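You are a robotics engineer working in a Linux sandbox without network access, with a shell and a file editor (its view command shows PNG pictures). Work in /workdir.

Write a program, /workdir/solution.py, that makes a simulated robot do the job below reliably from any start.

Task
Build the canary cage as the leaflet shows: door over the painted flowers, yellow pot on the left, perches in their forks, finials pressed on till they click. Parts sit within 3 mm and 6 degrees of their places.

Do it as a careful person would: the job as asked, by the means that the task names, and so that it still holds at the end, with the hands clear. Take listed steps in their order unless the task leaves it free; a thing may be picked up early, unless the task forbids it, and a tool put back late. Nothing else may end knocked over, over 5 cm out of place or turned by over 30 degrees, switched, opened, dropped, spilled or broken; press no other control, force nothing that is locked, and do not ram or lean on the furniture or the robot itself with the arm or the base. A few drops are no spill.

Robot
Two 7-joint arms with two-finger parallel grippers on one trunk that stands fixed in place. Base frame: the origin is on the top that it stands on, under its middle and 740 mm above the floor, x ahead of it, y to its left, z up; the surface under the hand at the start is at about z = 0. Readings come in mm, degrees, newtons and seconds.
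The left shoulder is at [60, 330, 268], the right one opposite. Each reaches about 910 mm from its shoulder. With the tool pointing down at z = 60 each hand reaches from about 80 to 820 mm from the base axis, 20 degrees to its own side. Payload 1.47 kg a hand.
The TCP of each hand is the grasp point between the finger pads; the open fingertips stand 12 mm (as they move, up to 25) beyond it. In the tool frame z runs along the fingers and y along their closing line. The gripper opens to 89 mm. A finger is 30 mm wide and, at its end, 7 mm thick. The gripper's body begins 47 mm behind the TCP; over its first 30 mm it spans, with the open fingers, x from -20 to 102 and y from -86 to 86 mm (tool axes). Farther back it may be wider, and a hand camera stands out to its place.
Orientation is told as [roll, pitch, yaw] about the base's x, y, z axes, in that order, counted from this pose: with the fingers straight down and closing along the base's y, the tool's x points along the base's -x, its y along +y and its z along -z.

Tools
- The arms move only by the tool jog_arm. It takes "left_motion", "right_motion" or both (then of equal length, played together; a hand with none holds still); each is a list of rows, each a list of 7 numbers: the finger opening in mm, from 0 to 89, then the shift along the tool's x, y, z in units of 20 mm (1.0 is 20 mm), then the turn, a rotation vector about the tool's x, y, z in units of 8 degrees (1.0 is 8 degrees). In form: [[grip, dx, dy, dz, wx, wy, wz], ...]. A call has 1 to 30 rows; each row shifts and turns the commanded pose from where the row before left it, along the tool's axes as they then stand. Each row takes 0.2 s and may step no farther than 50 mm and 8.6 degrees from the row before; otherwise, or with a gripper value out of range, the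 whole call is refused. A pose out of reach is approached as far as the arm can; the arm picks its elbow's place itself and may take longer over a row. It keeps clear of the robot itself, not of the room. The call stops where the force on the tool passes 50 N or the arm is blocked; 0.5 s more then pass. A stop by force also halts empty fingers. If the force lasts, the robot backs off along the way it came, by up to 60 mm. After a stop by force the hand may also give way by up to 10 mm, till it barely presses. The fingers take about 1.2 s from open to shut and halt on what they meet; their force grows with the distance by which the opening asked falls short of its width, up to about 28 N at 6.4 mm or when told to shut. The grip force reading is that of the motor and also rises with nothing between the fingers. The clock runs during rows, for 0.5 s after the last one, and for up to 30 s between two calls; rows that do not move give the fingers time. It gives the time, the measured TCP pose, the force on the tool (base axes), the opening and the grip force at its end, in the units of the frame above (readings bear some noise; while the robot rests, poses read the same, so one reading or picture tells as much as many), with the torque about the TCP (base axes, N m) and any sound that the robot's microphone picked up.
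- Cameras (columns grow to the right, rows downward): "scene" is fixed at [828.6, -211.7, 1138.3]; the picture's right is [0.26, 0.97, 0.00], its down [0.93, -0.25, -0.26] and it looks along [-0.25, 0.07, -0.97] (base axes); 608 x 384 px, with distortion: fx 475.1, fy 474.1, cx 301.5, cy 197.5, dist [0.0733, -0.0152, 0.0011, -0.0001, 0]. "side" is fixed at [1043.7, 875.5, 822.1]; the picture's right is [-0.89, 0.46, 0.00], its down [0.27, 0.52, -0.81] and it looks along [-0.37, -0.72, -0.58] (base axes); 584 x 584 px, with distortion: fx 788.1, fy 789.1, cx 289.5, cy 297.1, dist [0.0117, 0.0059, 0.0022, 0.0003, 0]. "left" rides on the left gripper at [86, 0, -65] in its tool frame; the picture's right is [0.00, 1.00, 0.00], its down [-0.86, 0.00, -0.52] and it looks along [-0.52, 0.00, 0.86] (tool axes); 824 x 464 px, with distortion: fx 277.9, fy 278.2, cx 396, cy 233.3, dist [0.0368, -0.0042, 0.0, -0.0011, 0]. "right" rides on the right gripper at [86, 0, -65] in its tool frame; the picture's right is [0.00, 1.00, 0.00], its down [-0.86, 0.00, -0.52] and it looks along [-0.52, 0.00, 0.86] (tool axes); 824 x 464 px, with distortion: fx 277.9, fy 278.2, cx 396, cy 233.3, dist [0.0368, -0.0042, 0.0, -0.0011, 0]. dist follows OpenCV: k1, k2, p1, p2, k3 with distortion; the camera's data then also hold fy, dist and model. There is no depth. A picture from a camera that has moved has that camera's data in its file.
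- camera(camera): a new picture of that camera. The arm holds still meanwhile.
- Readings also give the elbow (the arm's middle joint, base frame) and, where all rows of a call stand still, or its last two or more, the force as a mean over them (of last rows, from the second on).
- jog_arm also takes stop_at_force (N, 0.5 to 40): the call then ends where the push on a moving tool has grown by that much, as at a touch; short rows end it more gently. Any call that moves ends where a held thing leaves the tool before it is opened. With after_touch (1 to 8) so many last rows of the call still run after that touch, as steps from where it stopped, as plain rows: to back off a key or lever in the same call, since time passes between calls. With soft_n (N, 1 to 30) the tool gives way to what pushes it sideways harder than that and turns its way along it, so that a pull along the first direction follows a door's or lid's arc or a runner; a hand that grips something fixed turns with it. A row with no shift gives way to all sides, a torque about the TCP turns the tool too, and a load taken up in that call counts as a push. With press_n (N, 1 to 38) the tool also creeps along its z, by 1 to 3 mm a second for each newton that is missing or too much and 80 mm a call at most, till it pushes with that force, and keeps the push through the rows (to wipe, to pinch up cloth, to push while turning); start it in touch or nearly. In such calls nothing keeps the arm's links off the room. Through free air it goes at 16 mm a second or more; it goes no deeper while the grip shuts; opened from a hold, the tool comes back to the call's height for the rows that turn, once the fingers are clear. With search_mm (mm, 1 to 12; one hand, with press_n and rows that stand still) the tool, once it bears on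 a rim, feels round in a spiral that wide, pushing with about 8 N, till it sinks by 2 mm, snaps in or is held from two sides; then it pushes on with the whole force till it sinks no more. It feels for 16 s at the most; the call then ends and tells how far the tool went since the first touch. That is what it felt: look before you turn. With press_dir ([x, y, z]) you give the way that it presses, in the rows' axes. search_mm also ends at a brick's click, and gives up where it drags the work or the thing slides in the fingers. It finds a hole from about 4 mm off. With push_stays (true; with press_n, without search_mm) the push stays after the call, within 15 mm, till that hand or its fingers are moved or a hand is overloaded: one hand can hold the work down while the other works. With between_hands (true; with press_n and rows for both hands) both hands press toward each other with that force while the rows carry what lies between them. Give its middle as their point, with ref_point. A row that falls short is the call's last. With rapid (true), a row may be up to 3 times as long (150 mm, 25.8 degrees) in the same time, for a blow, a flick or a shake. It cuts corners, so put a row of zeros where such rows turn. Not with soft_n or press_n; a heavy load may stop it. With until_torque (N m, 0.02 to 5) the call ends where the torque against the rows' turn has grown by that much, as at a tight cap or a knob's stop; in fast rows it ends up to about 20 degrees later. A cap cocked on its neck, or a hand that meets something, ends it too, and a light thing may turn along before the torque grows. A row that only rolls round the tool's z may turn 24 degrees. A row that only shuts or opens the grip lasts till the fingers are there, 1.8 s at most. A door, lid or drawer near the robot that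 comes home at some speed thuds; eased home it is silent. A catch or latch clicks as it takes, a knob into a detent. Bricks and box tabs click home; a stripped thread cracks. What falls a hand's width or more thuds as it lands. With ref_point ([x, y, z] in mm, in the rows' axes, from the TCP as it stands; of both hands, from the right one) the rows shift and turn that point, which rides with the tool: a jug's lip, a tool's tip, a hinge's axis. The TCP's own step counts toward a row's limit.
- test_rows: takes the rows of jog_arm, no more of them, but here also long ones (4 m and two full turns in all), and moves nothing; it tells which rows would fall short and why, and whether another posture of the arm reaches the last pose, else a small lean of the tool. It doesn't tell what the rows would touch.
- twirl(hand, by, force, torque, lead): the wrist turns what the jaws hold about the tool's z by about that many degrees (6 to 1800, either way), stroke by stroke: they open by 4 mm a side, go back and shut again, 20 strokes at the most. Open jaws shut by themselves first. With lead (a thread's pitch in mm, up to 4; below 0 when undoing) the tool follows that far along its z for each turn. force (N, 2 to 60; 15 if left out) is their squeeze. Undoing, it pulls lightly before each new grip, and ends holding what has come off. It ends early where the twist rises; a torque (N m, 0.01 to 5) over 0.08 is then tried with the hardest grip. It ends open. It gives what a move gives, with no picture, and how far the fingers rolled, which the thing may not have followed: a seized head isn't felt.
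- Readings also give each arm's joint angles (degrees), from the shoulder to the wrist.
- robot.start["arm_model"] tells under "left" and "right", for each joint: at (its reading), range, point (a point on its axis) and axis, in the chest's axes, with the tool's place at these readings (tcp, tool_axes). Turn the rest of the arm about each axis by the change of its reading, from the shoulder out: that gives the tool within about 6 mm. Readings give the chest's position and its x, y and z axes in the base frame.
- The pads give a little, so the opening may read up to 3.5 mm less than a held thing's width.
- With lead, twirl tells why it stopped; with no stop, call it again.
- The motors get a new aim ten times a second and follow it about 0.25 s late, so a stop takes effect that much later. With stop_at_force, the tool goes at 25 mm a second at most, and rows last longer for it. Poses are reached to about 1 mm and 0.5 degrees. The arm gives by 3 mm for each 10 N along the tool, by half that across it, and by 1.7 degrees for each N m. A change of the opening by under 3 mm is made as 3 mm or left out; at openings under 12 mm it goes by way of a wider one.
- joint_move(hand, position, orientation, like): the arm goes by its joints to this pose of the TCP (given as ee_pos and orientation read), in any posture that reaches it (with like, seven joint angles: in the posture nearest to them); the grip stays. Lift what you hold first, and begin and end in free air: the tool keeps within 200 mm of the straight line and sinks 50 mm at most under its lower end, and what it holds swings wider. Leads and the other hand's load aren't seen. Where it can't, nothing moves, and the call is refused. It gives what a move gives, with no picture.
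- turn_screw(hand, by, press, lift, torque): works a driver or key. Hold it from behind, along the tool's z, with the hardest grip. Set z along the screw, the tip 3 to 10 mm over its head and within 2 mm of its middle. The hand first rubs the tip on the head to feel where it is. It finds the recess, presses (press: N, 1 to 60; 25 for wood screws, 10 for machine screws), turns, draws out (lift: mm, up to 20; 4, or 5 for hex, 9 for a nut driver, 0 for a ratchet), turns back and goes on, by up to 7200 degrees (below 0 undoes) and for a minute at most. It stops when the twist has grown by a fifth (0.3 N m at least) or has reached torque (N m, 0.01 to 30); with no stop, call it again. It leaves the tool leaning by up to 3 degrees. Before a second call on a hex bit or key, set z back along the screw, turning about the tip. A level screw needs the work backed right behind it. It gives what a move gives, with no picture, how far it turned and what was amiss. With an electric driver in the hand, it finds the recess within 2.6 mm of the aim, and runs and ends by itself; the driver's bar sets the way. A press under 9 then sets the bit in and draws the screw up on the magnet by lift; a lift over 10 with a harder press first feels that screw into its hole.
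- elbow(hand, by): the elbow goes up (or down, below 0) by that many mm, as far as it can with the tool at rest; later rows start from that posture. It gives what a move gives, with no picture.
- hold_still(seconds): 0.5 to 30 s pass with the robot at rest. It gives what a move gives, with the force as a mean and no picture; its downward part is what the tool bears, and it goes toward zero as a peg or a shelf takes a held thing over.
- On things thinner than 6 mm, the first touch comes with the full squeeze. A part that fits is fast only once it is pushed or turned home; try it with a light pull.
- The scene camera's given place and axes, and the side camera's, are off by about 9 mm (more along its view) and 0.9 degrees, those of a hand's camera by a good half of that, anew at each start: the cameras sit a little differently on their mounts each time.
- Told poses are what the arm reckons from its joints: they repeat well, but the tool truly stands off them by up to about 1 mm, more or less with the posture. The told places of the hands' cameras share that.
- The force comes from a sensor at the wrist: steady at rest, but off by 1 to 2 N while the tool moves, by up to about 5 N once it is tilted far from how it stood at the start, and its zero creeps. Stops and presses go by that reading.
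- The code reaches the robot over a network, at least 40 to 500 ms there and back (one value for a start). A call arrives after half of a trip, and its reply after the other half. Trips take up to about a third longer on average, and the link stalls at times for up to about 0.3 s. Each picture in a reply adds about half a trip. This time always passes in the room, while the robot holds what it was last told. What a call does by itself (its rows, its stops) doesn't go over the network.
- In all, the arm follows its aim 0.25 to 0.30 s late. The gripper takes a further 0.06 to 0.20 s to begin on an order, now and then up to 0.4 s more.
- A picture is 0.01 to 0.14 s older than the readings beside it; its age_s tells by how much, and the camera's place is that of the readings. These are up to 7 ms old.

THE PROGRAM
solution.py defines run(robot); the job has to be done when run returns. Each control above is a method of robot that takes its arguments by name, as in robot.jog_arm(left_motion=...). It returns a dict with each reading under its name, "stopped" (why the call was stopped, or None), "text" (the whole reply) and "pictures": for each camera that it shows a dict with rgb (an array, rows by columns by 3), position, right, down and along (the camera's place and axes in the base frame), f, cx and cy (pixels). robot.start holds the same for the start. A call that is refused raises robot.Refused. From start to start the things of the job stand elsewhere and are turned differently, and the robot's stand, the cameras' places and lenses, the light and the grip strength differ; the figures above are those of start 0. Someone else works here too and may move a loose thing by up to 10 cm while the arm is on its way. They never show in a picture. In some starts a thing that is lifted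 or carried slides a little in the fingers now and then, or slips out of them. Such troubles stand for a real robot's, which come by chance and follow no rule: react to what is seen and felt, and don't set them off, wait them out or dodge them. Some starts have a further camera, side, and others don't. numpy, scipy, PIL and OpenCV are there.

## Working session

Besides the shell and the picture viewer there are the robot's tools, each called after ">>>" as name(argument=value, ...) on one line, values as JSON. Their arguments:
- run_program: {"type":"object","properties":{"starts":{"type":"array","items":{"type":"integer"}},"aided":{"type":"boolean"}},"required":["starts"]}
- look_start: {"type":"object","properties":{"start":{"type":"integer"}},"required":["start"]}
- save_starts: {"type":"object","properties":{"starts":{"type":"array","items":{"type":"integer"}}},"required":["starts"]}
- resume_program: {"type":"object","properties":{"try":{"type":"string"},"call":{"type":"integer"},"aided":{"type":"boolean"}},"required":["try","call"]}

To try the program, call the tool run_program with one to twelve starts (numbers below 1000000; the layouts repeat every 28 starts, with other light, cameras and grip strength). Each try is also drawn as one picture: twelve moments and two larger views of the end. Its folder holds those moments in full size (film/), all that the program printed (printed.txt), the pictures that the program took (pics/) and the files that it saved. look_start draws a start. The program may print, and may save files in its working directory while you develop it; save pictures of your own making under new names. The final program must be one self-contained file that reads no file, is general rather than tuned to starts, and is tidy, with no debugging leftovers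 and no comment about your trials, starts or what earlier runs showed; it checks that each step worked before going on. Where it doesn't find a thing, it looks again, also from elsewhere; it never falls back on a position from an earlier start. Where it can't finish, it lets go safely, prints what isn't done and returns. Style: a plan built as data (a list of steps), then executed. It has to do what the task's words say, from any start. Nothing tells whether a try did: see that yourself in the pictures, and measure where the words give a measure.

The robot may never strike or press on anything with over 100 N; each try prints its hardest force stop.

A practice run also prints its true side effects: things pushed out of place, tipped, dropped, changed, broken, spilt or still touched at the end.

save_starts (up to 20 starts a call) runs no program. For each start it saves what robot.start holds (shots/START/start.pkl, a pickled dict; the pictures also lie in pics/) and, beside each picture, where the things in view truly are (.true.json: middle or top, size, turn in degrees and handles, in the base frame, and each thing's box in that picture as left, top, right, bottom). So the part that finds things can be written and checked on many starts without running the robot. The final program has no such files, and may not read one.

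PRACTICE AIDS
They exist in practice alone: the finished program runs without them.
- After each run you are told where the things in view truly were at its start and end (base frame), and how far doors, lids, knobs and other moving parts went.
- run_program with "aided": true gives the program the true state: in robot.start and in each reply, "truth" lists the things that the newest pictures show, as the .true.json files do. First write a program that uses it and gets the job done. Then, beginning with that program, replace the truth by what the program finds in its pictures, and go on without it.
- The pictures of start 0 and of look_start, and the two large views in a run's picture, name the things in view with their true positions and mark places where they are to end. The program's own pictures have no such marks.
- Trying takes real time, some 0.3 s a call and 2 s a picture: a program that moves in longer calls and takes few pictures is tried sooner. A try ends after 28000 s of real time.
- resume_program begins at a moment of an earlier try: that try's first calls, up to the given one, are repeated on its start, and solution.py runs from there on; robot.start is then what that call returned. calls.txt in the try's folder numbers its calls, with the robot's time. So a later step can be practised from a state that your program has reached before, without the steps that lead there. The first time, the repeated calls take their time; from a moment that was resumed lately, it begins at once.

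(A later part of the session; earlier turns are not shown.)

```bash
cd /workdir; cat src/f_work.py
```

```text
# ------------------------------------------------------------------------------------ building

GRAZE = 3.0             # N, at which a part is taken to have met a rim
BUMP = 4.5              # N, at which a part is taken to have run into something
TOUCH = 6.0             # N, at which other guarded moves end
SLIDES = (1, 1, 1, 1, 1, 1), (2, 1, 6, 1, 5, 1), (8, 1, 10, 2, 25, 2)      # multiples of a part's play
PRESSES = 24.0, 38.0, 38.0, 38.0        # N, tried in turn on a finial
# Places at which an opening is felt for, round the one at which it was seen.
FEELERS = 1.4 * np.array([(0, 0), (0, 1), (0, -1), (1, 0), (-1, 0), (1, 1), (1, -1), (-1, 1),
                          (-1, -1), (0, 2), (0, -2), (2, 0), (-2, 0)])
ACROSS = 0.95 * np.array([0, 1, -1, 2, -2, 3, -3, 4, -4])       # likewise across a groove


class Builder(Room):
    """Takes the parts and fits them into the cage."""

    def measure_cage(self, views):
        """Measures the base again; tells whether it may still be where it was."""
        found = self.measure(self.base, views, (3, 3, 0.7, 0.2, 0.2, 1), [self.base.pose])
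        if found.count > 40 and found.support > SEEN:
            self.base.pose = found.pose
        return found.count <= 40 or found.support > SEEN

    def measure_load(self, arm, view):
        """Measures how the part sits in the fingers: as they took it, unless it has clearly slid."""
        part, before = arm.load, arm.pose @ arm.gripped
        model, slides, least = (part.model.sheet, SLIDES[:1], 6) if part.model.sheet else (part.model, SLIDES, 20)
        best, *others = [
            fit([view], model, before, self.screens(part), np.multiply(part.model.play, slide), arm.pads)
            for slide in slides]
        slid = False
        for found in others:
            needed = max(best.support + 0.05 + 3 / (best.count + 1), SEEN + 0.03)
            if found.support > needed and found.count > 0.8 * best.count:
                best, slid = found, True
        if best.support > SEEN - part.model.faint - 0.08 and best.count > least:
            part.pose = nearest_twin(part.model, best.pose, before)
            arm.gripped = part.local if slid else arm.gripped

    def look_across(self, arm, watcher, by_cage):
        """Lets the free hand look at the face of a held panel, which tells how far that has slid.

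        With `by_cage`, the cage in the same picture makes up for how the two arms disagree.
        """
        part, model, pads, views = arm.load, arm.load.model, arm.pads, []
        part.pose = arm.pose @ arm.gripped
        x, z, pivot = grid(range(-72, 73, 4), range(-20, 29, 4), range(-90, 91, 3)).T
        holds = pads @ shift(x, 0, z) @ turn(Y, pivot) @ inv(pads) @ part.pose
        points = apply(part.pose, model.marks[0][2])
        for view in self.tour(watcher, points, (270, 330, 400), 3, [part], 20, 35, part.pose[:3, Y]):
            views, seen = self.masked(part, [view]), np.eye(4)
            if by_cage:
                cage = self.measure(self.base, [view], (2, 2, 1.5, 0.3, 0.3, 0.5), [self.base.pose])
                if cage.support > SEEN and cage.count > 150:
                    seen = cage.pose @ inv(self.base.pose)
            starts = (part.pose, 2), (part.pose, 7), (holds[likeness(views, model, holds).argmax()], 4)
            found = best_of(views, model, [
                fit([view], model, seen @ pose, self.screens(part), (d, 1, d, 0.6, d, 0.6), seen @ pads)
                for pose, d in starts])
            if found.support > SEEN + 0.03 and found.count > 60:
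                slide = as_six(inv(seen @ pads) @ found.pose @ inv(part.pose) @ pads)
                part.pose = pads @ nudge(slide * (1, 0, 1, 0, 1, 0)) @ inv(pads) @ part.pose
                arm.gripped = part.local
                return
        if views:
            raise Trouble(f'it is not to be seen how the {part.name} sits in the fingers')

    def look_again(self, arm, part, hold):
        """Measures a part that the open hand is near; gives the tool's pose for gripping it."""
        sway = 200 / part.model.size
        if part.holder is self.board:
            spread, frame = IN_RACK, part.pose
        else:
            spread, frame = (3, 3, 3, sway, sway, sway) if self.waiting else (3, 3, 0.7, 0.5, 0.5, sway), None
        found = fit([arm.look()], part.model, part.pose, self.screens(part), spread, frame)
        if found.support < SEEN - part.model.faint:
            raise Trouble(f'the {part.name} is not where it was')
        part.pose = nearest_twin(part.model, found.pose, part.pose)
        return part.pose @ hold

    def seize(self, part, leg):
        """Grips a part, looking at it again from close by and with the fingers round it."""
        arm, grasp = leg.arm, leg.grasp
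        hold = inv(part.pose) @ leg.source @ grasp.tool
        arm.grip(min(grasp.opening, arm.opening))
        self.move(arm, part.pose @ hold @ shift(z=-BACK_OFF))
        arm.grip(grasp.opening)
        tool = self.look_again(arm, part, hold)
        arm.glide(tool @ shift(z=-BACK_OFF))
        try:
            if not grasp.steady:
                arm.glide(tool @ shift(z=-22), 5, TOUCH)
                tool = self.look_again(arm, part, hold)
                arm.glide(tool @ shift(z=-22))
            if arm.glide(tool @ shift(z=-9), 5, TOUCH) or arm.glide(tool, 2, TOUCH):
                if norm((tool - arm.pose)[:3, 3]) > 3:
                    raise Trouble(f'the fingers met something on the way to the {part.name}')
                arm.glide(arm.pose @ shift(z=-2))
            off = inv(arm.pose) @ self.look_again(arm, part, hold)
            if norm(off[:3, 3]) > 5:
                raise Trouble(f'the {part.name} has moved')
            arm.grip(grasp.width - 8)
            if abs(arm.width - grasp.width) > min(3, grasp.width / 2):
                raise Trouble(f'the fingers did not get hold of the {part.name}')
        except Trouble:
            arm.grip(grasp.opening)
            arm.glide(tool @ shift(z=-BACK_OFF))
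            raise
        leg.source = arm.pose @ shift(off[X, 3], 0, off[Z, 3]) @ inv(grasp.tool)
        part.put(leg.source, arm)
        arm.load, arm.held, arm.gripped = part, arm.width, part.local

    def take(self, part, leg):
        """Grips a part and lifts it; a panel that leans on something is first tipped clear of that."""
        self.seize(part, leg)
        normal = part.pose[:3, Y] * np.sign(part.pose[Z, Y])
        if part.model.sheet and 0.12 < normal[Z] < 0.9:
            skin = apply(part.pose, part.model.skin)
            foot, axis = shift(*skin[skin[:, Z].argmin()]), unit(np.cross((0, 0, 1), normal))
            with suppress(NoWay):
                leg.arm.carry(shift(z=3) @ foot @ nudge(np.r_[0, 0, 0, 6 * axis]) @ inv(foot) @ part.pose, 3, TOUCH)
        leg.arm.glide(shift(z=part.model.lift) @ leg.arm.aim, 8)

    def hand_over(self, part, leg):
        """Holds a part out in mid air, where the other hand takes it with a better grasp."""
        giver = leg.arm
        self.move(giver, leg.goal @ inv(part.local))
        with self.held_out(giver) as taker:
            for _ in range(3):
                if part.model.sheet:
                    self.look_across(giver, taker, False)
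                else:
                    self.measure_load(giver, giver.look())
                leg.relay.source = part.pose
                with suppress(Trouble):
                    self.seize(part, leg.relay)
                if taker.load is part or not giver.holding:
                    break
            if taker.load is not part:
                raise Trouble(f'the {taker.side} hand could not take the {part.name} over')
            self.waiting, giver.load, leg.relay.source = taker, None, None
            giver.grip(leg.grasp.opening)
            giver.glide(giver.aim @ shift(z=-BACK_OFF), 8)

    def let_go(self, arm, opening):
        """Opens the fingers and draws them back."""
        arm.load.put(arm.load.pose)
        arm.load = None
        arm.grip(opening)
        with suppress(NoWay):
            arm.glide(arm.aim @ shift(z=-BACK_OFF), 12)

    def aim(self, arm, seat, goal):
        """Brings the part over its seat, by pictures that show both; False if that went amiss."""
        part = arm.load

        def over():
            return shift(z=seat.hover) @ nearest_twin(part.model, seat.pose, goal)

        def seen():
            view = arm.look()
            self.measure_load(arm, view)
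            return not seat.final or self.measure_cage([view])

        asides = shift(*np.dot(seat.asides, unit((goal @ inv(part.local))[:3, :2].T * (1, 1, 0))).T)
        strains = arm.strain_at(asides @ over() @ inv(part.local)) + np.arange(len(asides)) / 2
        aside = asides[strains.argmin()] if np.isfinite(strains).any() else np.eye(4)
        self.move(arm, arm.above(aside @ over() @ inv(part.local), SAG))
        if part.model.sheet:
            if not seen():
                return False
            with self.held_out(arm) as watcher:
                self.look_across(arm, watcher, seat.final)
        for _ in range(3):
            if arm.carry(aside @ over(), 5, BUMP):
                arm.rise(arm.pose[Z, 3] + 20)
                seen()
                return False
            if not seen():
                return False
            if displacement(part.model, aside @ over(), part.pose) < 4:
                break
        return not arm.carry(over(), 5, BUMP)

    def enter(self, arm, seat, goal):
        """Feels for the opening of a seat; gives the goal that the part went toward, or None."""
        for offset in FEELERS @ levelled(goal)[:3, :2].T:
            home = shift(*offset) @ goal
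            if arm.carry(shift(z=seat.depth + 4) @ home, 5, TOUCH):
                break
            arm.carry(shift(z=max(seat.depth - 10, seat.short - 2)) @ home, 1.2, GRAZE)
            if height_over(arm.load, goal) < seat.entered:
                return home
        return None

    def thread(self, arm, seat, goal):
        """Starts a panel in its grooves; gives the goal that it then goes toward, or None.

        It goes in aslant, one corner after the other.  Each corner first feels across its post well
        toward the bottom of the groove, so that it can't slip down outside of that; the post that
        already holds the first one has play enough to give way.  Then the panel sways on its way
        down, so that an end which rides on the lip of a groove drops into that.
        """
        length = 2 * arm.load.model.solids[0].half[X]

        def held(frame, along, first, second):
            """The panel's pose for an offset along it and the y and z of its corners."""
            (y, z), (yaw, pitch) = np.add(first, second) / 2, np.degrees(np.subtract(first, second) / length)
            slant = shift(along, y, seat.depth + z) @ turn(Z, yaw) @ turn(Y, -pitch)
            return frame @ slant @ inv(frame) @ goal

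        def goes_in(above, below):
            if arm.carry(above, 4, TOUCH):
                return False
            free = arm.read('contact_force')[Z]
            return not arm.carry(below, 1.0, GRAZE) and arm.read('contact_force')[Z] < free + GRAZE / 2

        frame = min(goal @ HALF_TURN, key=lambda frame: arm.strain_at(
            held(frame, 0, (0, 4), (0, 16)) @ inv(arm.load.local)))
        for start, y in grid((-0.6, -2.2, -3.8), ACROSS):
            if goes_in(held(frame, start, (y, 4), (y, 16)), held(frame, start, (y, -6), (y, 6))):
                break
        else:
            return None
        for ahead, side in grid((1.5, 3.1), ACROSS) + (start, y):
            if goes_in(held(frame, ahead, (y, -6), (side, 4)), held(frame, ahead, (y, -6), (side, -6))):
                home = held(frame, (start + ahead) / 2, (y, -seat.depth), (side, -seat.depth))
                arm.carry(shift(z=seat.depth - 8) @ home)
                sway = 2.5 * np.sin(np.linspace(0, 2 * np.pi, 15))[:, None] * frame[:3, Y]
                way = shift(*sway[:, :2].T, seat.depth - np.linspace(12, 68, 15)) @ home
                return None if arm.follow(way @ inv(arm.load.local), stop_at_force=TOUCH) else home
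        return None

    def lower(self, arm, seat):
        """Lowers the part onto its seat; tells whether it went in."""
        part = arm.load
        home = goal = nearest_twin(part.model, seat.pose, part.pose)
        self.link.clicked = False
        if seat.depth:
            home = (self.thread if seat.grooved else self.enter)(arm, seat, goal)
            if home is None:
                return False
        if height_over(part, goal) > seat.short + 9:
            arm.carry(shift(z=seat.short + 6) @ home, 4, TOUCH if seat.grooved else 2 * TOUCH)
        if height_over(part, goal) > seat.short + 1:
            arm.carry(shift(z=seat.short - 2) @ home, 1.5, TOUCH)
        if seat.depth and not seat.grooved:
            self.measure_load(arm, arm.look())
        return not seat.depth or height_over(part, goal) < min(seat.short + 5, seat.entered)

    def press(self, seat):
        """Presses a finial home with the shut fingertips, till it clicks."""
        finial = min(self.fitted('finial'), key=lambda part: norm((part.pose - seat.pose)[:3, 3]))
        forces = list(PRESSES)
        for arm, tool in plan_pushes(self.arms, seat.pose, self.obstacles(finial))[:8]:
            arm.grip(0)
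            try:
                self.move(arm, shift(z=20) @ tool)
            except NoWay:
                continue
            arm.glide(shift(z=-5) @ tool, 2, TOUCH)
            # Under load the arm gives outward as well as upward, so it has to push a little inward.
            way = unit(0.3 * unit((arm.shoulder - tool[:3, 3]) * (1, 1, 0)) - (0, 0, 1))
            arm.follow([arm.aim] * 12, press_n=forces.pop(0), press_dir=(way @ tool[:3, :3]).tolist())
            arm.glide(shift(*-45 * way) @ arm.aim, 8)
            if self.link.clicked:
                return
            if not forces:
                break
        raise Trouble('a finial does not click')

    def put(self, part, leg):
        """Carries the part to its seat, fits it there and lets go."""
        arm, seat = leg.arm, leg.seat
        for _ in range(4):
            if not self.aim(arm, seat, nearest_twin(part.model, seat.pose, leg.goal)):
                self.find_again(self.base)
                continue
            above = arm.aim
            if self.lower(arm, seat):
                part.pose = nearest_twin(part.model, seat.pose, part.pose)
                return self.let_go(arm, leg.grasp.opening)
            arm.glide(above, 8)
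        raise Trouble(f'the {part.name} does not go in')

    def sits_right(self, part, seat, views):
        """Whether the pictures show a part at its place in the cage; if so, it rides on the base."""
        if not self.measure_cage(views):
            self.find_again(self.base)
            return False
        goal = nearest_twin(part.model, seat.pose, part.pose)
        found = fit(views, part.model, goal, self.screens(part), (2, 2, 1.5, 2, 2, 2))
        middles = apply(np.array([goal, found.pose]), part.model.middle[None])[:, 0]
        right = (found.support > SEEN - part.model.faint and norm(middles[0] - middles[1]) < 2.5
                 and norm(as_six(inv(goal) @ nearest_twin(part.model, found.pose, goal))[3:]) < 4)
        part.put(goal if right else part.pose, self.base if right else None)
        return right

    def verify(self, part, seat):
        """Looks at a part's place from two sides."""
        middle = apply(seat.pose, part.model.middle[None])
        reach = max(170, 1.1 * part.model.size) * np.array([1, 1.3, 1.6])
        views = list(self.tour(self.nearest_arm(middle[0]), middle, reach, 2, [part]))
        return bool(views) and self.sits_right(part, seat, views)

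    def set_down(self, arm):
        """Lowers what a hand holds onto a bare place, and lets go."""
        part = arm.load
        with suppress(Slipped):
            for spot in apply(self.board.pose, np.c_[REST_SPOTS, np.zeros(len(REST_SPOTS))]):
                with suppress(NoWay):
                    self.move(arm, shift(*(spot - part.middle)[:2], 2 * BASE_TOP - part.bottom) @ arm.pose)
                    break
            arm.glide(shift(z=-part.bottom) @ arm.aim, 4, GRAZE)
        self.let_go(arm, arm.held + 14)

    def recover(self, part, leg):
        """Gets the hand free after a mishap: a part that it still holds goes back where it was."""
        arm = leg.arm
        if arm.load is not None and arm.holding and leg.source is not None:
            back = Seat(self.board, inv(self.board.pose) @ leg.source,
                        part.model.lift - 16, part.model.lift + 5, final=False)
            with suppress(Trouble):
                self.put(part, Leg(arm, leg.grasp, part.pose, back, leg.source, 0.0))
        if arm.load is not None:
            if arm.holding:
                self.set_down(arm)
            else:
                self.let_go(arm, leg.grasp.opening)
            part.lose()
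            arm.rise(300)

    def stand_down(self):
        """Sets down whatever a hand holds, and takes the hands away."""
        for arm in self.arms:
            with suppress(Trouble):
                if arm.load is not None:
                    self.set_down(arm)
            with suppress(Trouble):
                self.park(arm)

    def fitted(self, kind):
        return [part for name, part in self.parts.items()
                if name.startswith(kind) and part.holder is self.base]

    def spare(self, kind):
        return [part for name, part in self.parts.items()
                if name.startswith(kind) and part.holder is not self.base]

    def effort(self, part, seat, solids=None):
        solids = self.obstacles(part) if solids is None else solids
        leg = part.known and plan_leg(self.arms, part, seat, self.board, solids)
        return leg.cost if leg else np.inf

    def choose(self, kind, seat):
        """Of the parts of a kind that are still to be fitted, the one that is easiest to bring."""
        spare = self.spare(kind)
        if len(spare) == 1:
            return spare[0]
        return min(spare, key=lambda part: (self.effort(part, seat), part.known))

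    def way_for_base(self, panels):
        """The short slide of the base, if any, after which the panels are easiest to fit."""
        base, start = self.base, self.base.pose
        tall = self.fence + self.parts['leaflet'].solids()

        def effort(way):
            base.pose = shift(*way) @ start
            efforts = [min(self.effort(part, seat, tall) for part in self.spare(kind)) for kind, seat in panels]
            base.pose = start
            return max(efforts) + norm(way) / 50

        if effort(np.zeros(3)) < 2 * LEG_COST:
            return np.zeros(3)
        inward = unit((self.nearest_arm(base.middle).shoulder - base.middle) * (1, 1, 0))
        ways = [length * turn(Z, angle)[:3, :3] @ inward for length, angle in grid((25, 42), (0, -30, 30))]
        others, skin = self.obstacles(base), apply(start, base.model.skin)
        return min([np.zeros(3)] + [way for way in ways if distance_to(others, skin + way).min() > 8], key=effort)

    def roll_out(self, part):
        """Rolls a part that the fingers can't get round away from what it lies against."""
        arm, tool, way = plan_roll(self.arms, part, self.obstacles(part))
        arm.grip(ROLL_OPENING)
        self.move(arm, shift(z=30) @ tool)
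        tool = self.look_again(arm, part, inv(part.pose) @ tool)
        arm.glide(shift(z=8) @ tool, 5, TOUCH)
        arm.glide(shift(z=-5) @ tool, 1.5, GRAZE)
        path = between(arm.aim, shift(*way) @ arm.aim, 3, 5)
        arm.follow([arm.aim] * 3 + list(path), press_n=TOUCH, press_dir=(-tool[Z, :3]).tolist())
        arm.glide(shift(z=30) @ arm.aim, 5)
        part.pose = shift(*way) @ part.pose

    def draw_base_near(self, panels):
        """Slides the base a little toward the robot if the hands can't reach over its far side."""
        base, arm, way = self.base, self.nearest_arm(self.base.middle), self.way_for_base(panels)
        goal, grasps = shift(*way) @ base.pose, base.model.grasps
        for _ in range(3):
            way = (goal - base.pose)[:3, 3] * (1, 1, 0)
            if norm(way) < 8:
                return
            costs = stances(arm, base.model, base.pose, grasps, 0, self.obstacles(base))[:, 0]
            costs -= [3 * unit(way) @ unit(base.pose[:3, :3] @ grasp.tool[:3, 3]) for grasp in grasps]
            grasp = grasps[costs.argmin()]
            with suppress(Trouble):
                self.take(base, Leg(arm, grasp, base.pose, None, goal, 0.0))
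                arm.glide(shift(*way) @ arm.aim, 3, 4 * TOUCH)
            if arm.load is base:
                self.let_go(arm, grasp.opening)
            self.find_again(base)

    def fit_part(self, kind, seat):
        """Brings one part to its seat, setting it down on the way where it needs another grasp."""
        part, guesses, trouble = self.choose(kind, seat), [], None
        for _ in range(10):
            leg = None
            try:
                if part.holder is not self.board or guesses:
                    self.locate(part, [*guesses, seat.pose])
                    if displacement(part.model, seat.pose, part.pose) < 6 and self.verify(part, seat):
                        return
                guesses = [part.pose]
                leg = plan_leg(self.arms, part, seat, self.board, self.obstacles(part))
                if leg is None:
                    other = self.choose(kind, seat)
                    if np.isinf(self.effort(other, seat)):
                        self.roll_out(part)
                    else:
                        part, guesses = other, []
                    continue
                self.take(part, leg)
                while leg.relay:
                    self.hand_over(part, leg)
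                    leg = leg.relay
                self.put(part, leg)
                if leg.seat.final and (self.sits_right(part, seat, [leg.arm.look()])
                                       or self.verify(part, seat)):
                    return
            except Lost:
                raise
            except Trouble as error:
                trouble = error
                if leg is not None:
                    self.recover(part, leg)
                if leg is not None and part.holder is self.board:
                    self.find_again(self.board)
        raise trouble or Trouble(f'the {kind} does not sit right')


def height_over(part, goal):
    """How far the part is above its goal, where that is most."""
    points = part.model.spheres[:, :3]
    return (apply(nearest_twin(part.model, part.pose, goal), points) - apply(goal, points))[:, Z].max()


def displacement(model, pose, other):
    """How far the farthest point of a part is moved from one pose to the other."""
    points = model.spheres[:, :3]
    return norm(apply(pose, points) - apply(nearest_twin(model, other, pose), points)).max()


# ------------------------------------------------------------------------------------- the job

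def make_plan(builder):
    """The job as a list of steps: what each brings about, its action and the action's arguments."""
    def seat(*details):
        return Seat(builder.base, *details)

    def fit_step(kind, place):
        return f'{kind} fitted', builder.fit_part, (kind, place)

    def finial_steps(socket):
        place = seat(shift(*socket, ROOF_TOP + 1.5), 10.5, 25, 5)
        return [('finial put on', builder.fit_part, ('finial', place)),
                ('finial pressed home', builder.press, (place,))]

    panels = [(kind, seat(flat(x, y, BASE_TOP, yaw), 141, 168, 0, ((-30, 0), (0, 25), (0, -25)), True))
              for kind, x, y, yaw in (('back panel', 0, 70, 180), ('end panel', -105, 0, 90),
                                      ('end panel', 105, 0, 90), ('door panel', 0, -70, 0))]
    return [
        ('arms out of the view', builder.raise_arms, ()),
        ('base and kit found', builder.find_big_things, ()),
        ('cameras calibrated', builder.calibrate_cameras, ()),
        ('front of the base found', builder.find_front, ()),
        ('kit board surveyed', builder.survey, (builder.board, ['yellow pot', 'blue pot'])),
        ('mat surveyed', builder.survey, (builder.mat, ['roof', 'tray', *FINIALS])),
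        ('base within reach', builder.draw_base_near, (panels,)),
        fit_step('tray', seat(shift(z=24), 10, 25, 6.5)),
        fit_step('yellow pot', seat(shift(-55, 0, TRAY_FLOOR), 9, 24)),
        fit_step('blue pot', seat(shift(55, 0, TRAY_FLOOR), 9, 24)),
        *[fit_step('post', seat(flat(*SOCKETS[i], 10, 90 * i), 24, 38)) for i in range(4)],
        *[fit_step(*panel) for panel in panels],
        *[fit_step('perch', seat(flat(x, 0, 109, 90) @ turn(Y, -90), 8, 88)) for x in (-44, 44)],
        fit_step('roof', seat(shift(z=POST_TOP), 19, 34, 0, ((0, 70), (0, -70)))),
        ('finials found', builder.survey, (builder.mat, FINIALS)),
        *[step for socket in SOCKETS for step in finial_steps(socket)],
        ('hands clear', builder.park, builder.arms),
    ]


def run(robot):
    builder = Builder(robot)
    plan = make_plan(builder)
    for index, (_, action, arguments) in enumerate(plan):
        try:
            action(*arguments)
        except Trouble as trouble:
            builder.stand_down()
            print(f'Stopped: {trouble}.  Not done:', ', '.join(step[0] for step in plan[index:]))
            return
    print('The cage is built.')
```

```bash
cd /workdir; cat src/c_arm.py
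```

```text
# ---------------------------------------------------------------------------------------- arms

UPPER_ARM, FOREARM, HAND = (52.5, 0, 293), (-77.5, 0, 342.5), (-76, 0, 246.8)
JOINT_LOW = np.array([-150, -70, -1, 43, -150, 14, -166])
JOINT_HIGH = np.array([150, 100, 1, 162, 150, 150, 166])
SAG = 30.0          # how far a carried part may slide down in the fingers unseen
HOP = np.array([40, 30, 30, 40, 60, 40, 100])      # longest step of each joint in one free move
# Spheres that cover the upper arm and the forearm, each in the frame of its link.
UPPER_SPHERES = np.array([(10, 0, 90, 68), (25, 0, 140, 70), (42, 0, 190, 62), (52, 0, 293, 72)])
FOREARM_SPHERES = np.array([(-40, 0, 70, 66), (-77, 0, 150, 55), (-77, 0, 250, 55), (-77, 0, 342, 68)])


class Kinematics:
    """One arm with its third joint at zero, which keeps the elbow up."""

    def __init__(self, shoulder):
        self.shoulder = np.array(shoulder, float)

    def links(self, q):
        """Poses of upper arm, forearm and tool."""
        upper = shift(*self.shoulder) @ turn(Z, q[..., 0]) @ turn(Y, q[..., 1]) @ turn(Z, q[..., 2])
        fore = upper @ shift(*UPPER_ARM) @ turn(Y, q[..., 3])
        wrist = fore @ shift(*FOREARM) @ turn(Z, q[..., 4]) @ turn(Y, q[..., 5])
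        return upper, fore, wrist @ shift(*HAND) @ turn(Z, q[..., 6] + 180)

    def tool(self, q):
        return self.links(q)[2]

    def joints(self, tools, slack=0.0):
        """Joint angles for tool poses, and whether each is well within reach."""
        one, two = norm(UPPER_ARM), norm(FOREARM)
        lean_one, lean_two = (np.arctan2(link[X], link[Z]) for link in (UPPER_ARM, FOREARM))
        axis = tools[..., :3, Z]
        flange = tools[..., :3, 3] - HAND[Z] * axis - self.shoulder
        forearm = unit(flange * (1, 1, 0))
        for _ in range(14):
            wrist = flange + HAND[X] * unit(forearm - axis * np.sum(forearm * axis, -1)[..., None])
            bend = np.arccos(np.clip((norm(wrist) ** 2 - one ** 2 - two ** 2) / (2 * one * two), -1, 1))
            swing = np.arctan2(wrist[..., Y], wrist[..., X])
            pitch = (np.arctan2(norm(wrist[..., :2]), wrist[..., Z]) - lean_one
                     - np.arctan2(two * np.sin(bend), one + two * np.cos(bend)))
            elbow = bend + lean_one - lean_two
            out = np.sin(pitch + elbow)
            forearm = 0.2 * forearm + 0.8 * np.stack(
                [out * np.cos(swing), out * np.sin(swing), np.cos(pitch + elbow)], -1)
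        fore = turn(Z, np.degrees(swing)) @ turn(Y, np.degrees(pitch + elbow))
        m = np.swapaxes(fore, -1, -2) @ tools @ turn(Z, 180)
        q = np.degrees(np.stack([
            swing, pitch, 0 * swing, elbow, np.arctan2(m[..., 1, 2], m[..., 0, 2]),
            np.arccos(np.clip(m[..., 2, 2], -1, 1)), np.arctan2(m[..., 2, 1], -m[..., 2, 0])], -1))
        reached = norm(self.tool(q)[..., :3, 3] - tools[..., :3, 3]) < 0.5
        return q, reached & np.all((q >= JOINT_LOW - slack) & (q <= JOINT_HIGH + slack), -1)

    def cover(self, q, hand_spheres):
        """Centres and radii of the spheres that cover the arm with its hand."""
        sets = UPPER_SPHERES, FOREARM_SPHERES, hand_spheres
        points = np.concatenate([apply(link, s[:, :3]) for link, s in zip(self.links(q), sets)], -2)
        return points, np.broadcast_to(np.concatenate([s[:, 3] for s in sets]), points.shape[:-1])

    def clearance(self, q, hand_spheres, solids):
        """Smallest gap between the solids and the arm with its hand, for each row of q."""
        points, radii = self.cover(q, hand_spheres)
        gaps = points[..., Z] - radii
        for solid in solids:
            reach = np.abs(solid.pose[:3, :3]) @ solid.half + 30
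            near = np.all(np.abs(points - solid.pose[:3, 3]) < reach + radii[..., None], -1)
            gaps[near] = np.minimum(gaps[near], distance_to([solid], points[near]) - radii[near])
        return gaps.min(-1)

    @staticmethod
    def strain(q):
        """A cost for postures that are stretched, twisted or near a singular wrist."""
        return ((np.maximum(66 - q[..., 3], 0) / 18) ** 2 + (np.maximum(35 - q[..., 5], 0) / 15) ** 2
                + (np.maximum(np.abs(q[..., 6]) - 130, 0) / 45) ** 2 + (q[..., 6] / 400) ** 2)

    def strain_at(self, tools):
        """The strain at each of some tool poses; it is infinite out of reach."""
        q, reached = self.joints(tools, slack=3)
        return np.where(reached, self.strain(q), np.inf)

    def climb(self, q, height):
        """Joint angles that lift the tool to a height, drawing it in where reach runs out."""
        tool, path = self.tool(q), [q]
        inward = unit((self.shoulder - tool[:3, 3]) * (1, 1, 0))
        while tool[Z, 3] < height - 1:
            draws = np.arange(0, 80, 6.0)[:, None] * inward + (0, 0, min(30, height - tool[Z, 3]))
            options = shift(*draws.T) @ tool
            angles, reached = self.joints(options)
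            reached &= np.abs(angles - path[-1]).max(1) < 45
            if not reached.any():
                break
            tool = options[reached.argmax()]
            path.append(angles[reached.argmax()])
        return path

    def fill(self, waypoints):
        """The way through some joint angles, in steps that fit into one row of motion."""
        path = [waypoints[0]]
        for a, b in zip(waypoints, waypoints[1:]):
            tools = self.tool(np.linspace(a, b, 13))
            travel = norm(np.diff(tools[:, :3, 3], axis=0)).max() * 12
            spin = max(norm(as_six(step)[3:]) for step in inv(tools[:-1]) @ tools[1:]) * 12
            count = int(np.ceil(max(travel / 32, spin / 7, np.abs(b - a).max() / 10)))
            path += list(np.linspace(a, b, count + 1)[1:])

    def route(self, start, goal, spheres, solids, sag=0.0, margin=14.0):
        """A clear way between two postures, as postures going up, across and down; or None."""
        def clear(waypoints, gap, hand=spheres):
            path = self.fill(waypoints)
            dense = np.vstack([path, (path[1:] + path[:-1]) / 2])
            return self.clearance(dense, hand, solids).min() >= gap

        sagging = np.vstack([spheres, spheres + (*(-sag * self.tool(start)[Z, :3]), 0)]) if sag else spheres
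        tight = np.minimum(self.clearance(np.array([start, goal]), spheres, solids) - 2, margin)
        lowest = min(self.tool(start)[Z, 3], self.tool(goal)[Z, 3])
        for height in np.arange(lowest, 520, 40):
            up, down = self.climb(start, height), self.climb(goal, height)[::-1]
            if not (clear(up, min(tight[0], 4)) and clear(down, min(tight[1], 4))):
                continue
            drawn_in = (up[-1] + down[0]) / 2
            drawn_in[[1, 3, 4, 5]] = -10, 85, 0, 105
            for across in ([up[-1], down[0]], [up[-1], drawn_in, down[0]]):
                if clear(across, margin, sagging):
                    return up, across, down
        return None


def between(start, goal, step, spin):
    """Poses along the straight way from start to goal, both included."""
    change = as_six(inv(start) @ goal)
    count = max(1, int(np.ceil(max(norm(change[:3]) / step, norm(change[3:]) / spin))))
    return np.array([start @ nudge(change * i / count) for i in range(count + 1)])


class Link:
    """Makes the calls to the robot and keeps its newest readings."""

    def __init__(self, robot):
        self.robot, self.reading = robot, robot.start
        self.clicked = False        # whether something was heard to click home

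    def call(self, control, **arguments):
        try:
            self.reading = getattr(self.robot, control)(**arguments)
        except self.robot.Refused as refusal:
            raise NoWay(f'the robot refused {control}: {refusal}') from None
        self.clicked |= bool(re.search('heard:.*(snap|click)', self.reading['text']))
        return self.reading

    def picture(self, camera):
        return self.robot.camera(camera=camera)['pictures'][camera]


class Arm(Kinematics):
    """One arm of the robot, with its gripper and its camera."""

    def __init__(self, link, side):
        start = link.robot.start
        super().__init__(np.add(start['arm_model'][side]['point'][0], start['chest position']))
        self.link, self.side = link, side
        self.aim, self.opening = self.pose, 89.0        # as last asked for
        self.correction = np.zeros(CAST.stop)       # of its camera
        self.load, self.held = None, 0.0    # the part in its fingers, and their opening on it
        self.gripped = None                 # the pose in which the fingers took it
        sign = np.sign(self.shoulder[Y])
        self.mirror = np.array([-sign, 1, -sign, 1, -sign, 1, -sign])
        self.parking = from_above(320, 460 * sign, 430, 30 * sign)

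    def read(self, name):
        return np.array(self.link.reading[f'{self.side}_{name}'], float)

    @property
    def pose(self):
        pose = shift(*self.read('ee_pos'))
        pose[:3, :3] = Rotation.from_euler('xyz', self.read('orientation'), degrees=True).as_matrix()
        return pose @ DOWN

    @property
    def pads(self):
        """The frame in which a held part may slide: between the pads, with its z as steep as can be."""
        pose = self.pose @ shift(z=16)
        return pose @ turn(Y, np.degrees(np.arctan2(-pose[Z, X], -pose[Z, Z])))

    @property
    def posture(self):
        return self.joints(self.pose)[0]

    @property
    def width(self):
        return float(self.read('grip_width'))

    @property
    def holding(self):
        return self.width > (2 * self.opening + self.held) / 3

    @property
    def spheres(self):
        if self.load is None:
            return gripper_spheres(self.width)
        return loaded_spheres(self.load.model, self.load.local, self.width)

    def solids(self):
        """The arm as an obstacle for the other one."""
        return [Solid(shift(*centre), np.full(3, 0.9 * radius), True)
                for centre, radius in zip(*self.cover(self.posture, gripper_spheres(self.width)))]

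    def look(self):
        self.link.call('hold_still', seconds=0.5)
        return View(self.link.picture(self.side), self.correction, self.pose, self.width)

    def move(self, control, aim, **arguments):
        """Makes a call that moves the arm to a pose; tells whether it was stopped on the way."""
        stopped = self.link.call(control, **arguments)['stopped']
        astray = norm((self.pose - aim)[:3, 3]) > 6
        self.aim = self.pose if stopped or astray or 'press_n' in arguments else aim
        if self.load is not None and not self.holding:
            raise Slipped(f'it slipped out of the {self.side} hand')
        if stopped and not {'stop_at_force', 'press_n'} & set(arguments):
            raise Trouble(f'the {self.side} arm was stopped: {stopped}')
        return bool(stopped)

    def follow(self, poses, **options):
        """Moves through poses, one row of motion for each; tells whether a touch ended that."""
        for first in range(0, len(poses), 30):
            way = np.array([self.aim, *poses[first:first + 30]])
            rows = [[self.opening, *(as_six(step) / (20, 20, 20, 8, 8, 8)).tolist()]
                    for step in inv(way[:-1]) @ way[1:]]
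            if self.move('jog_arm', way[-1], **{f'{self.side}_motion': rows}, **options):
                return True
        return False

    def glide(self, goal, step=25.0, guard=None):
        """Goes straight to a pose.  With a guard (N), a touch ends the move and True is returned."""
        poses = between(self.aim, goal, step, 5.0)[1:]
        if not self.joints(poses, slack=7)[1].all():
            raise NoWay(f'the {self.side} arm does not reach that far')
        return self.follow(poses, **({'stop_at_force': guard} if guard else {}))

    def carry(self, pose, step=25.0, guard=None):
        """Like glide, but to a pose of the part in the fingers."""
        return self.glide(pose @ inv(self.load.local), step, guard)

    def rise(self, height):
        self.follow(self.tool(self.fill(self.climb(self.posture, height))[1:]))

    def above(self, tool, rise):
        """The pose over another from which the hand comes down to that."""
        posture, reached = self.joints(tool, slack=3)
        return self.tool(self.climb(posture, tool[Z, 3] + rise)[-1]) if reached else tool

    def grip(self, opening):
        opening = float(np.clip(opening, 0, 89))
        if opening != self.opening:
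            self.opening = opening
            self.follow([self.aim] * 3)

    def swing(self, posture):
        """Goes to a posture by the joints, through free air."""
        pose = self.tool(posture)
        angles = Rotation.from_matrix((pose @ DOWN)[:3, :3]).as_euler('xyz', degrees=True)
        self.move('joint_move', pose, hand=self.side, position=pose[:3, 3].tolist(),
                  orientation=angles.tolist(), like=(posture * self.mirror).tolist())

    def travel(self, goal, solids):
        """Goes to a pose by a clear way."""
        posture, reached = self.joints(goal, slack=3)
        ways = (self.route(self.posture, posture, self.spheres, solids, sag)
                for sag in ((0,) if self.load is None else (SAG, 0)))
        way = reached and next(filter(None, ways), None)
        if not way:
            raise NoWay(f'the {self.side} arm has no clear way')
        up, across, down = way
        self.follow(self.tool(self.fill(up)[1:]))
        for a, b in zip(across, across[1:]):
            hops = int(np.ceil(np.max(np.abs(b - a) / HOP)))
            for hop in np.linspace(a, b, hops + 1)[1:]:
                self.swing(hop)
        self.follow(self.tool(self.fill(down)[1:]))
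```

```bash
cd /workdir; cat src/e_look.py; cat dev/t31.py dev/t65.py dev/t66.py
```

```text
# ------------------------------------------------------------------------------- finding things

SEEN = 0.42             # least support for a fit of something whose place is about known
ON_TABLE = (4, 4, 0.5, 0.2, 0.2, 2)     # how far the pose of a big, flat thing may be off
IN_RACK = (1.5, 1.5, 0.5, 1.8, 0.7, 1)  # and that of a part in its rack
FINIALS = [f'finial {i + 1}' for i in range(4)]


class Room:
    """What the robot knows of the things round it, and its ways of finding them."""

    def __init__(self, robot):
        self.link = Link(robot)
        self.arms = [Arm(self.link, side) for side in ('left', 'right')]
        models = {'leaflet': leaflet_model(), 'base': base_model(), 'board': board_model(),
                  'mat': mat_model(), 'roof': roof_model(), 'tray': tray_model(),
                  'yellow pot': pot_model('yellow'), 'blue pot': pot_model('blue'),
                  **{name: model for name, model, _ in RACKED}, **dict.fromkeys(FINIALS, FINIAL)}
        self.parts = {name: Part(name, model) for name, model in models.items()}
        self.base, self.board, self.mat = (self.parts[name] for name in ('base', 'board', 'mat'))
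        self.scene_correction = np.zeros(CAST.stop)
        self.waiting = None     # an arm that holds a part out while the other one moves

    @property
    def fence(self):
        """The wall, which stands beyond the mat as seen from the kit board."""
        outward = self.mat.middle - self.board.middle
        edge = flat(*self.mat.middle[:2], 0, np.degrees(np.arctan2(outward[Y], outward[X])))
        return [box(200, 2000, 0, 1000, x=390).moved(edge)]

    def screens(self, *but):
        """The solids that hide things, without those of some parts."""
        solids = [solid for part in self.parts.values() if part.known and part not in but
                  for solid in part.solids(opaque=True)]
        return solids + self.waiting.solids() if self.waiting else solids

    def obstacles(self, *but):
        """The solids that the arms must keep clear of."""
        loads = [arm.load for arm in self.arms if arm is not self.waiting]
        solids = [solid for part in self.parts.values()
                  if part.known and part not in (*but, *loads) for solid in part.solids()]
        solids += self.waiting.solids() if self.waiting else []
        return solids + self.fence if self.mat.known else solids

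    def nearest_arm(self, point):
        return min(self.arms, key=lambda arm: norm(point - arm.shoulder))

    def park(self, *arms):
        for arm in arms:
            if arm is not self.waiting and norm(as_six(inv(arm.parking) @ arm.pose)) > 10:
                arm.travel(arm.parking, self.obstacles())

    def move(self, arm, tool):
        """Brings one hand to a pose, with the other out of the way."""
        self.park(*[other for other in self.arms if other is not arm])
        arm.travel(tool, self.obstacles())

    @contextmanager
    def held_out(self, arm):
        """Lets an arm wait with its part while the other, which is given, moves; then parks that one."""
        self.waiting = arm
        try:
            yield next(other for other in self.arms if other is not arm)
        finally:
            self.park(*self.arms)
            self.waiting = None

    def tour(self, arm, points, distances, count, but=(), apart=35.0, gap=25.0, normal=None):
        """Looks at some points from several sides; yields each view while the hand is there."""
        tools, rays, cost = viewpoints(
            arm, points, distances, self.obstacles(), self.screens(*but), gap, normal)
        novelty = np.full(len(tools), apart)
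        for _ in range(count + 4):
            if count == 0 or not np.isfinite(cost).any():
                return
            best = np.argmin(cost - novelty / 7)
            try:
                self.move(arm, tools[best])
            except NoWay:
                cost[norm(tools[:, :3, 3] - tools[best, :3, 3]) < 50] = np.inf
                continue
            spin = angle_between(tools[:, :3, X], tools[best, :3, X]) * (apart > 45)
            novelty = np.minimum(novelty, angle_between(rays, rays[best]) + spin / 2)
            count -= 1
            yield arm.look()

    def scene(self):
        self.park(*self.arms)
        return View(self.link.picture('scene'), self.scene_correction)

    def raise_arms(self):
        """Takes the hands straight up and aside, so that the scene camera sees the table."""
        for arm in self.arms:
            pose = arm.pose
            pose[Z, 3] = max(pose[Z, 3], arm.parking[Z, 3])
            arm.follow(between(arm.aim, pose, 30, 5)[1:])
            arm.swing(arm.joints(arm.parking)[0])

    def spot(self, part, views):
        """The pose at which a big thing is best seen from afar."""
        found = detect(views, part.model, [], count=4)
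        if not found or found[0][0] < 0.3:
            raise Trouble(f'the {part.name} is not to be seen')
        return found[0][1]

    def find_big_things(self):
        """Finds the roof, the base, the kit board, the mat and the leaflet from afar."""
        views = [self.scene()]
        for part in (self.parts['roof'], self.base, self.board):
            part.pose = fit(views, part.model, self.spot(part, views), self.screens(part), ON_TABLE).pose
        for name, _, local in RACKED:
            self.parts[name].put(self.board.pose @ local, self.board)
        self.scene_correction[CAST] += colour_cast(views, self.base.middle, self.screens())
        views = [self.scene()]
        self.find_leaflet(views)
        self.find_mat(views)

    def find_leaflet(self, views):
        """Finds the leaflet, whose colours alone don't tell which way it faces."""
        leaflet = self.parts['leaflet']
        fits = [fit(views, leaflet.model, pose, self.screens(leaflet), (25, 25, 1, 0.3, 0.3, 7))
                for _, pose in detect(views, leaflet.model, [], count=3)]
        if not fits:
            raise Trouble('the leaflet is not to be seen')
        leaflet.pose = max(fits, key=lambda found: found.support + likeness(views, leaflet.model, found.pose)).pose

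    def find_mat(self, views):
        """Finds the mat, most of which may be covered: by the roof at one end, or anyhow."""
        mat, roof = self.mat, self.parts['roof']
        poses = [roof.pose @ flat(0, y, 0, 90) for y in (-75, 75) if roof.holder is None]
        poses += [pose for _, pose in detect(views, mat.model, [], (mat if mat.known else roof).middle, 200)]
        mat.pose = self.measure(mat, views, (6, 6, 0.5, 0.2, 0.2, 3), poses + [mat.local] * mat.known).pose

    def calibrate_cameras(self):
        """Calibrates each hand's camera on the base, and shifts the scene camera to agree."""
        from_afar = self.base.pose
        for arm in self.arms:
            for _ in range(3):
                sockets = apply(self.base.pose, corners(210, 140, BASE_TOP + 1))
                views = list(self.tour(arm, sockets, (260, 320, 380), 5, [self.base], 90.0, 40.0))
                if len(views) < 3:
                    raise Trouble(f'the {arm.side} hand gets no view of the base')
                correction, pose, misfit = calibrate(views, self.base)
                if misfit < 0.3:
                    break
                self.find_big_things()
            else:
                raise Trouble(f'the {arm.side} camera could not be calibrated')
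            arm.correction[GEOMETRY], self.base.pose = correction, pose
            arm.correction[CAST] += colour_cast(views, self.base.middle, self.screens())
        error = (self.base.pose - from_afar)[:3, 3]
        for name in ('leaflet', 'roof', 'board', 'mat'):
            self.parts[name].pose = shift(*error) @ self.parts[name].pose
        self.scene_correction[:3] += self.scene().told[:3, :3].T @ error

    def find_front(self):
        """Turns the base's frame so that the painted flowers are on its -y side."""
        options = []
        for arm, twin in itertools.product(self.arms, self.base.pose @ HALF_TURN):
            points = apply(twin, grid((-75, -28, 0, 28, 75), [-91], (13, 23)))
            tools, rays, cost = viewpoints(arm, points, (220, 280, 340), self.obstacles(), self.screens(), 25)
            cost = cost + 40 * np.maximum(0.45 - rays @ twin[:3, Y], 0)
            options += [(cost[i], arm, tools[i], twin) for i in np.argsort(cost)[:4]]
        for _, arm, tool, twin in sorted(options, key=lambda option: option[0]):
            try:
                self.move(arm, tool)
            except NoWay:
                continue
            view = arm.look()
            twin = fit([view], self.base.model, twin, self.screens(self.base), ON_TABLE).pose
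            contrast = flower_contrast(view, twin, self.screens(self.base))
            if contrast is not None and not 0.3 < contrast < 0.7:
                self.base.pose = twin if contrast > 0.5 else twin @ turn(Z, 180)
                return
        raise Trouble('the painted flowers are not to be seen')

    def measure(self, top, views, spread, poses):
        """The best fit of a thing together with the tall ones that ride on it, from some poses."""
        riders = [part for part in self.parts.values() if part.holder is top
                  and (top is not self.base or part.model is POST or part.name == 'roof')]
        fits = [fit(views, top.model, levelled(pose), self.screens(top, *riders), spread,
                    riders=[(part.model, part.local) for part in riders]) for pose in poses]
        return best_of(views, top.model, fits)

    def find_again(self, top):
        """Finds the base or the kit board, which may have been shifted with all that is on it."""
        view, roof, poses = self.scene(), self.parts['roof'], [top.pose]
        sign, grounds = (roof, (POST_TOP,)) if roof.holder is top else (top, ())
        for _, pose in detect([view], sign.model, [], top.middle, 150, 2, grounds)[:3]:
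            poses.append(nearest_twin(top.model, pose, top.pose))
        top.pose = self.measure(top, [view], ON_TABLE, poses).pose
        arm = min(self.arms, key=lambda arm: (arm.load is not None, norm(top.middle - arm.shoulder)))
        views = list(self.tour(arm, top.middle + grid((-60, 60), (-60, 60), [0]), (330, 400), 2, [top]))
        found = self.measure(top, views, ON_TABLE, [top.pose])
        if found.support < SEEN:
            raise Lost(f'the {top.name} is not to be found')
        top.pose = found.pose

    def survey(self, top, names):
        """Measures the kit board or the mat from close by, and finds what lies loose on it."""
        arm, views = self.nearest_arm(top.middle), []
        for _ in range(2):
            middle = top.middle
            outward = unit((middle - arm.shoulder) * (1, 1, 0))
            points = middle + 100 * outward + grid((-60, 60), (-60, 60), [10])
            views = list(self.tour(arm, points, (300, 360), 2))
            if top is self.mat:
                self.find_mat(views)
            top.pose = self.measure(top, views, ON_TABLE, [top.pose]).pose
            if norm(top.middle - middle) < 40:
                break
        parts = [self.parts[name] for name in names]
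        for part in parts:
            if not (part.known and self.recognise(part, views, part.middle, 40, [part.pose])):
                part.lose()
                self.recognise(part, views, top.middle, 260)
        for part in parts:
            if not part.known:
                self.locate(part)

    def alike(self, part):
        """The other known things that have a part's colour."""
        return [other for other in self.parts.values()
                if other.known and other is not part and part.model.colours[0] in other.model.colours]

    def masked(self, part, views):
        """Views in which a part stands out from the known things of its colour."""
        solids = [solid for other in self.alike(part) 
                  for solid in other.solids(opaque=True)[other.model.plinth:]]
        return [view.without(solids) for view in views]

    def recognise(self, part, views, near, radius, guesses=()):
        """Looks for a part in some pictures, and notes its pose if it is there."""
        model = part.model
        by_cage = distance_to(self.base.solids(), near * (1, 1, 0)) < radius
        grounds = (TRAY_FLOOR, BASE_TOP) if by_cage else ()
        last = part.pose if part.known else part.trace
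        for score, found in views and recognise(self.masked(part, views), model, self.screens(part),
                                                near, radius, grounds, guesses, last):
            middle = apply(found.pose, model.middle[None])[0]
            if score > model.sure and all(norm(middle - other.middle) > 14 for other in self.alike(part)):
                part.put(found.pose)
                return True
        return False

    def inspect(self, part, near, radius, guesses=()):
        """Looks for a part near a place, from several sides."""
        model = part.model
        reach = max(1.1 * model.size, np.clip(2.6 * radius, 170, 360)) * np.array([1, 1.3, 1.6])
        count = (2 if radius < 100 else 3) + (model.colours == ('wood',)) * (1 if radius < 100 else 2)
        points = near + grid((-8, 8), (-8, 8), [5])
        views = list(self.tour(self.nearest_arm(near), points, reach, count, [part]))
        if model is FINIAL:
            found = self.measure(self.mat, views, (1.5, 1.5, 0.3, 0.1, 0.1, 0.4), [self.mat.pose])
            self.mat.pose = found.pose if found.support > SEEN else self.mat.pose
        self.check_racks(part, views)
        return self.recognise(part, views, near, radius, guesses)

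    def check_racks(self, fallen, views):
        """Measures the racked parts, which a fallen one may have pushed aslant."""
        for part in self.alike(fallen):
            if part.holder is self.board:
                found = max((fit(views, part.model, pose, self.screens(part), IN_RACK, pose)
                             for pose in part.pose @ turn(X, np.array([0, -3.5, 3.5]))),
                            key=lambda found: found.support)
                part.pose = found.pose if found.support > SEEN - 0.05 and found.count > 60 else part.pose

    def haunts(self, part):
        """Places at which to look for a lost part, each with a radius; the likeliest come first."""
        if part.known:
            yield part.middle, max(15, part.model.size / 4)
        if part.trace is not None:
            yield np.r_[apply(part.trace, part.model.middle[None])[0, :2], BASE_TOP], 140
        tried = []
        for score, pose in detect(self.masked(part, [self.scene()]), part.model, self.screens(), count=3):
            place = apply(pose, part.model.middle[None])[0]
            if score > 0.25 and len(tried) < 3 and all(norm(place - other) > 30 for other in tried):
                tried.append(place)
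                yield place, 45
        along = self.mat.middle - self.board.middle
        for share, out in grid((0, 1, 0.5, -0.2, 1.2), (110, -60, -230)):
            yield self.board.middle + share * along + out * unit(np.cross((0, 0, 1), along)), 200

    def locate(self, part, guesses=()):
        """Finds a part: where it last was, then round there, then anywhere on the table."""
        for place, radius in self.haunts(part):
            if self.inspect(part, place, radius, [*guesses, part.pose] if part.known else guesses):
                close = norm(part.middle - place) < 15 and radius <= max(15, part.model.size / 4)
                if close or self.inspect(part, part.middle, 15, [part.pose]):
                    return
            part.lose()
        raise Lost(f'the {part.name} is not to be found')
# offline planner test from measured states
exec(open('/workdir/dev/rp.py').read())
class R:
    def __init__(s,st):s.start=st
def load(run,step=6):
    s=int(run.split('start')[1])%28
    b=Builder(R(pickle.load(open(f'shots/{s}/start.pkl','rb'))));st=pickle.load(open(f'runs/{run}/st/{step}.pkl','rb'))
    for n,(h,l,more) in st['parts'].items(): b.parts[n].holder,b.parts[n].local=b.parts.get(h),l
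    for a,(c,o,_) in zip(b.arms,st['arms']): a.correction=pad(c)
    b.scene_correction=pad(st['scene'])
    return b
def desc(p): return '(%d %d %d|%s)'%(*p.middle,np.round(p.pose[:3,2],1).tolist()) if p.known else '?'
if __name__=='__main__' and sys.argv[0].endswith('t31.py'):
  only=os.environ.get('ONLY')
  for run in sys.argv[1:]:
    b=load(run);out=''
    if not only: print(run,*[n[:2]+desc(b.parts[n]) for n in ['yellow pot','blue pot',*FINIALS]])
    for text,act,args in make_plan(b):
        if act==b.draw_base_near:
            way=b.way_for_base(*args);b.base.pose=shift(*way)@b.base.pose;out+=' way%s'%way[:2]
        if act!=b.fit_part: continue
        n,seat=args
        if only and n not in only: b.spare(n)[0].put(seat.pose,b.base);continue
        p=b.choose(n,seat);n=p.name
        if not p.known: out+=' '+n+'?';p.put(seat.pose,b.base);continue
        o=''
        for k in range(4):
            leg=plan_leg(b.arms,p,seat,b.board,b.obstacles(p))
            if leg is None:o+='X';break
            o+=leg.arm.side[0]+('%.0f'%leg.cost if leg.cost>6 and k==0 else '');p.put(leg.goal)
            if leg.seat.final:break
        p.put(seat.pose,b.base);out+=' '+n[:2]+n[-1]+':'+o if len(o)>1 or o=='X' else ''
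    print('  ',run,out,flush=True)
exec(open('/workdir/dev/pn.py').read())
def why(run,step,name,pose=None):
    b=load(run,step);p=b.parts[name];seat=make_plan(b)[step][2][1];m=p.model
    if pose is not None:p.put(pose)
    S=b.obstacles(p)
    print(run,name,desc(p),'seat',seat.pose[:3,3])
    for a in b.arms:
        for nm,ss in (('solids',S),('free',[])):
            here=stances(a,m,p.pose,m.grasps,m.lift,ss);home=stances(a,m,shift(z=seat.short)@seat.pose,m.grasps,seat.hover-seat.short,ss)
            home[[not g.steady for g in m.grasps]]=np.inf
            print('  ',a.side,nm,'here',np.isfinite(here.min(1)).sum(),here.min().round(1),'home',np.isfinite(home.min(1)).sum(),home.min().round(1),'both',np.isfinite(here.min(1)+home.min(1)).sum())
    return b,p,seat
if __name__=='__main__':
    why('034_start67',19,'perch 2');why('034_start64',28,'finial 4');why('034_start69',28,'finial 4');why('034_start57',7,'tray')
exec(open('/workdir/dev/t65.py').read().split("if __name__")[0])
from collections import Counter
def blockers(b,p,a,pose,rise):
    m=p.model;c=stances(a,m,pose,m.grasps,rise,[]);C=Counter()
    named=[(n,q.solids()) for n,q in b.parts.items() if q.known and q is not p]+[('fence',b.fence)]
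    for g,s in zip(*np.where(np.isfinite(c))):
        t=pose@m.symmetry[s]@m.grasps[g].tool
        q=a.joints(np.array([t,t@shift(z=-BACK_OFF),shift(z=rise)@t]))[0];k=[]
        for n,ss in named:
            P,R=a.cover(q,gripper_spheres(m.grasps[g].opening));d=distance_to(ss,P)-R
            if d.min()<0: i=np.unravel_index(d.argmin(),d.shape);k.append((n,int(i[0]),int(i[1]) if i[1]<8 else 'hand',int(d.min()//5*5)))
        C[tuple(k)]+=1
    for k,v in C.most_common(6): print('      ',v,k)
if __name__=='__main__':
  for run,step,n,ai in (('034_start67',19,'perch 2',1),('034_start64',28,'finial 4',1),('034_start69',28,'finial 4',1),('034_start57',7,'tray',1)):
    b=load(run,step);p=b.parts[n];print(run,desc(p));blockers(b,p,b.arms[ai],p.pose,p.model.lift)
    print('  ',*[n+desc(q) for n,q in b.parts.items() if n in('leaflet','mat','board','roof')], b.fence[0].pose[:2,3])
```

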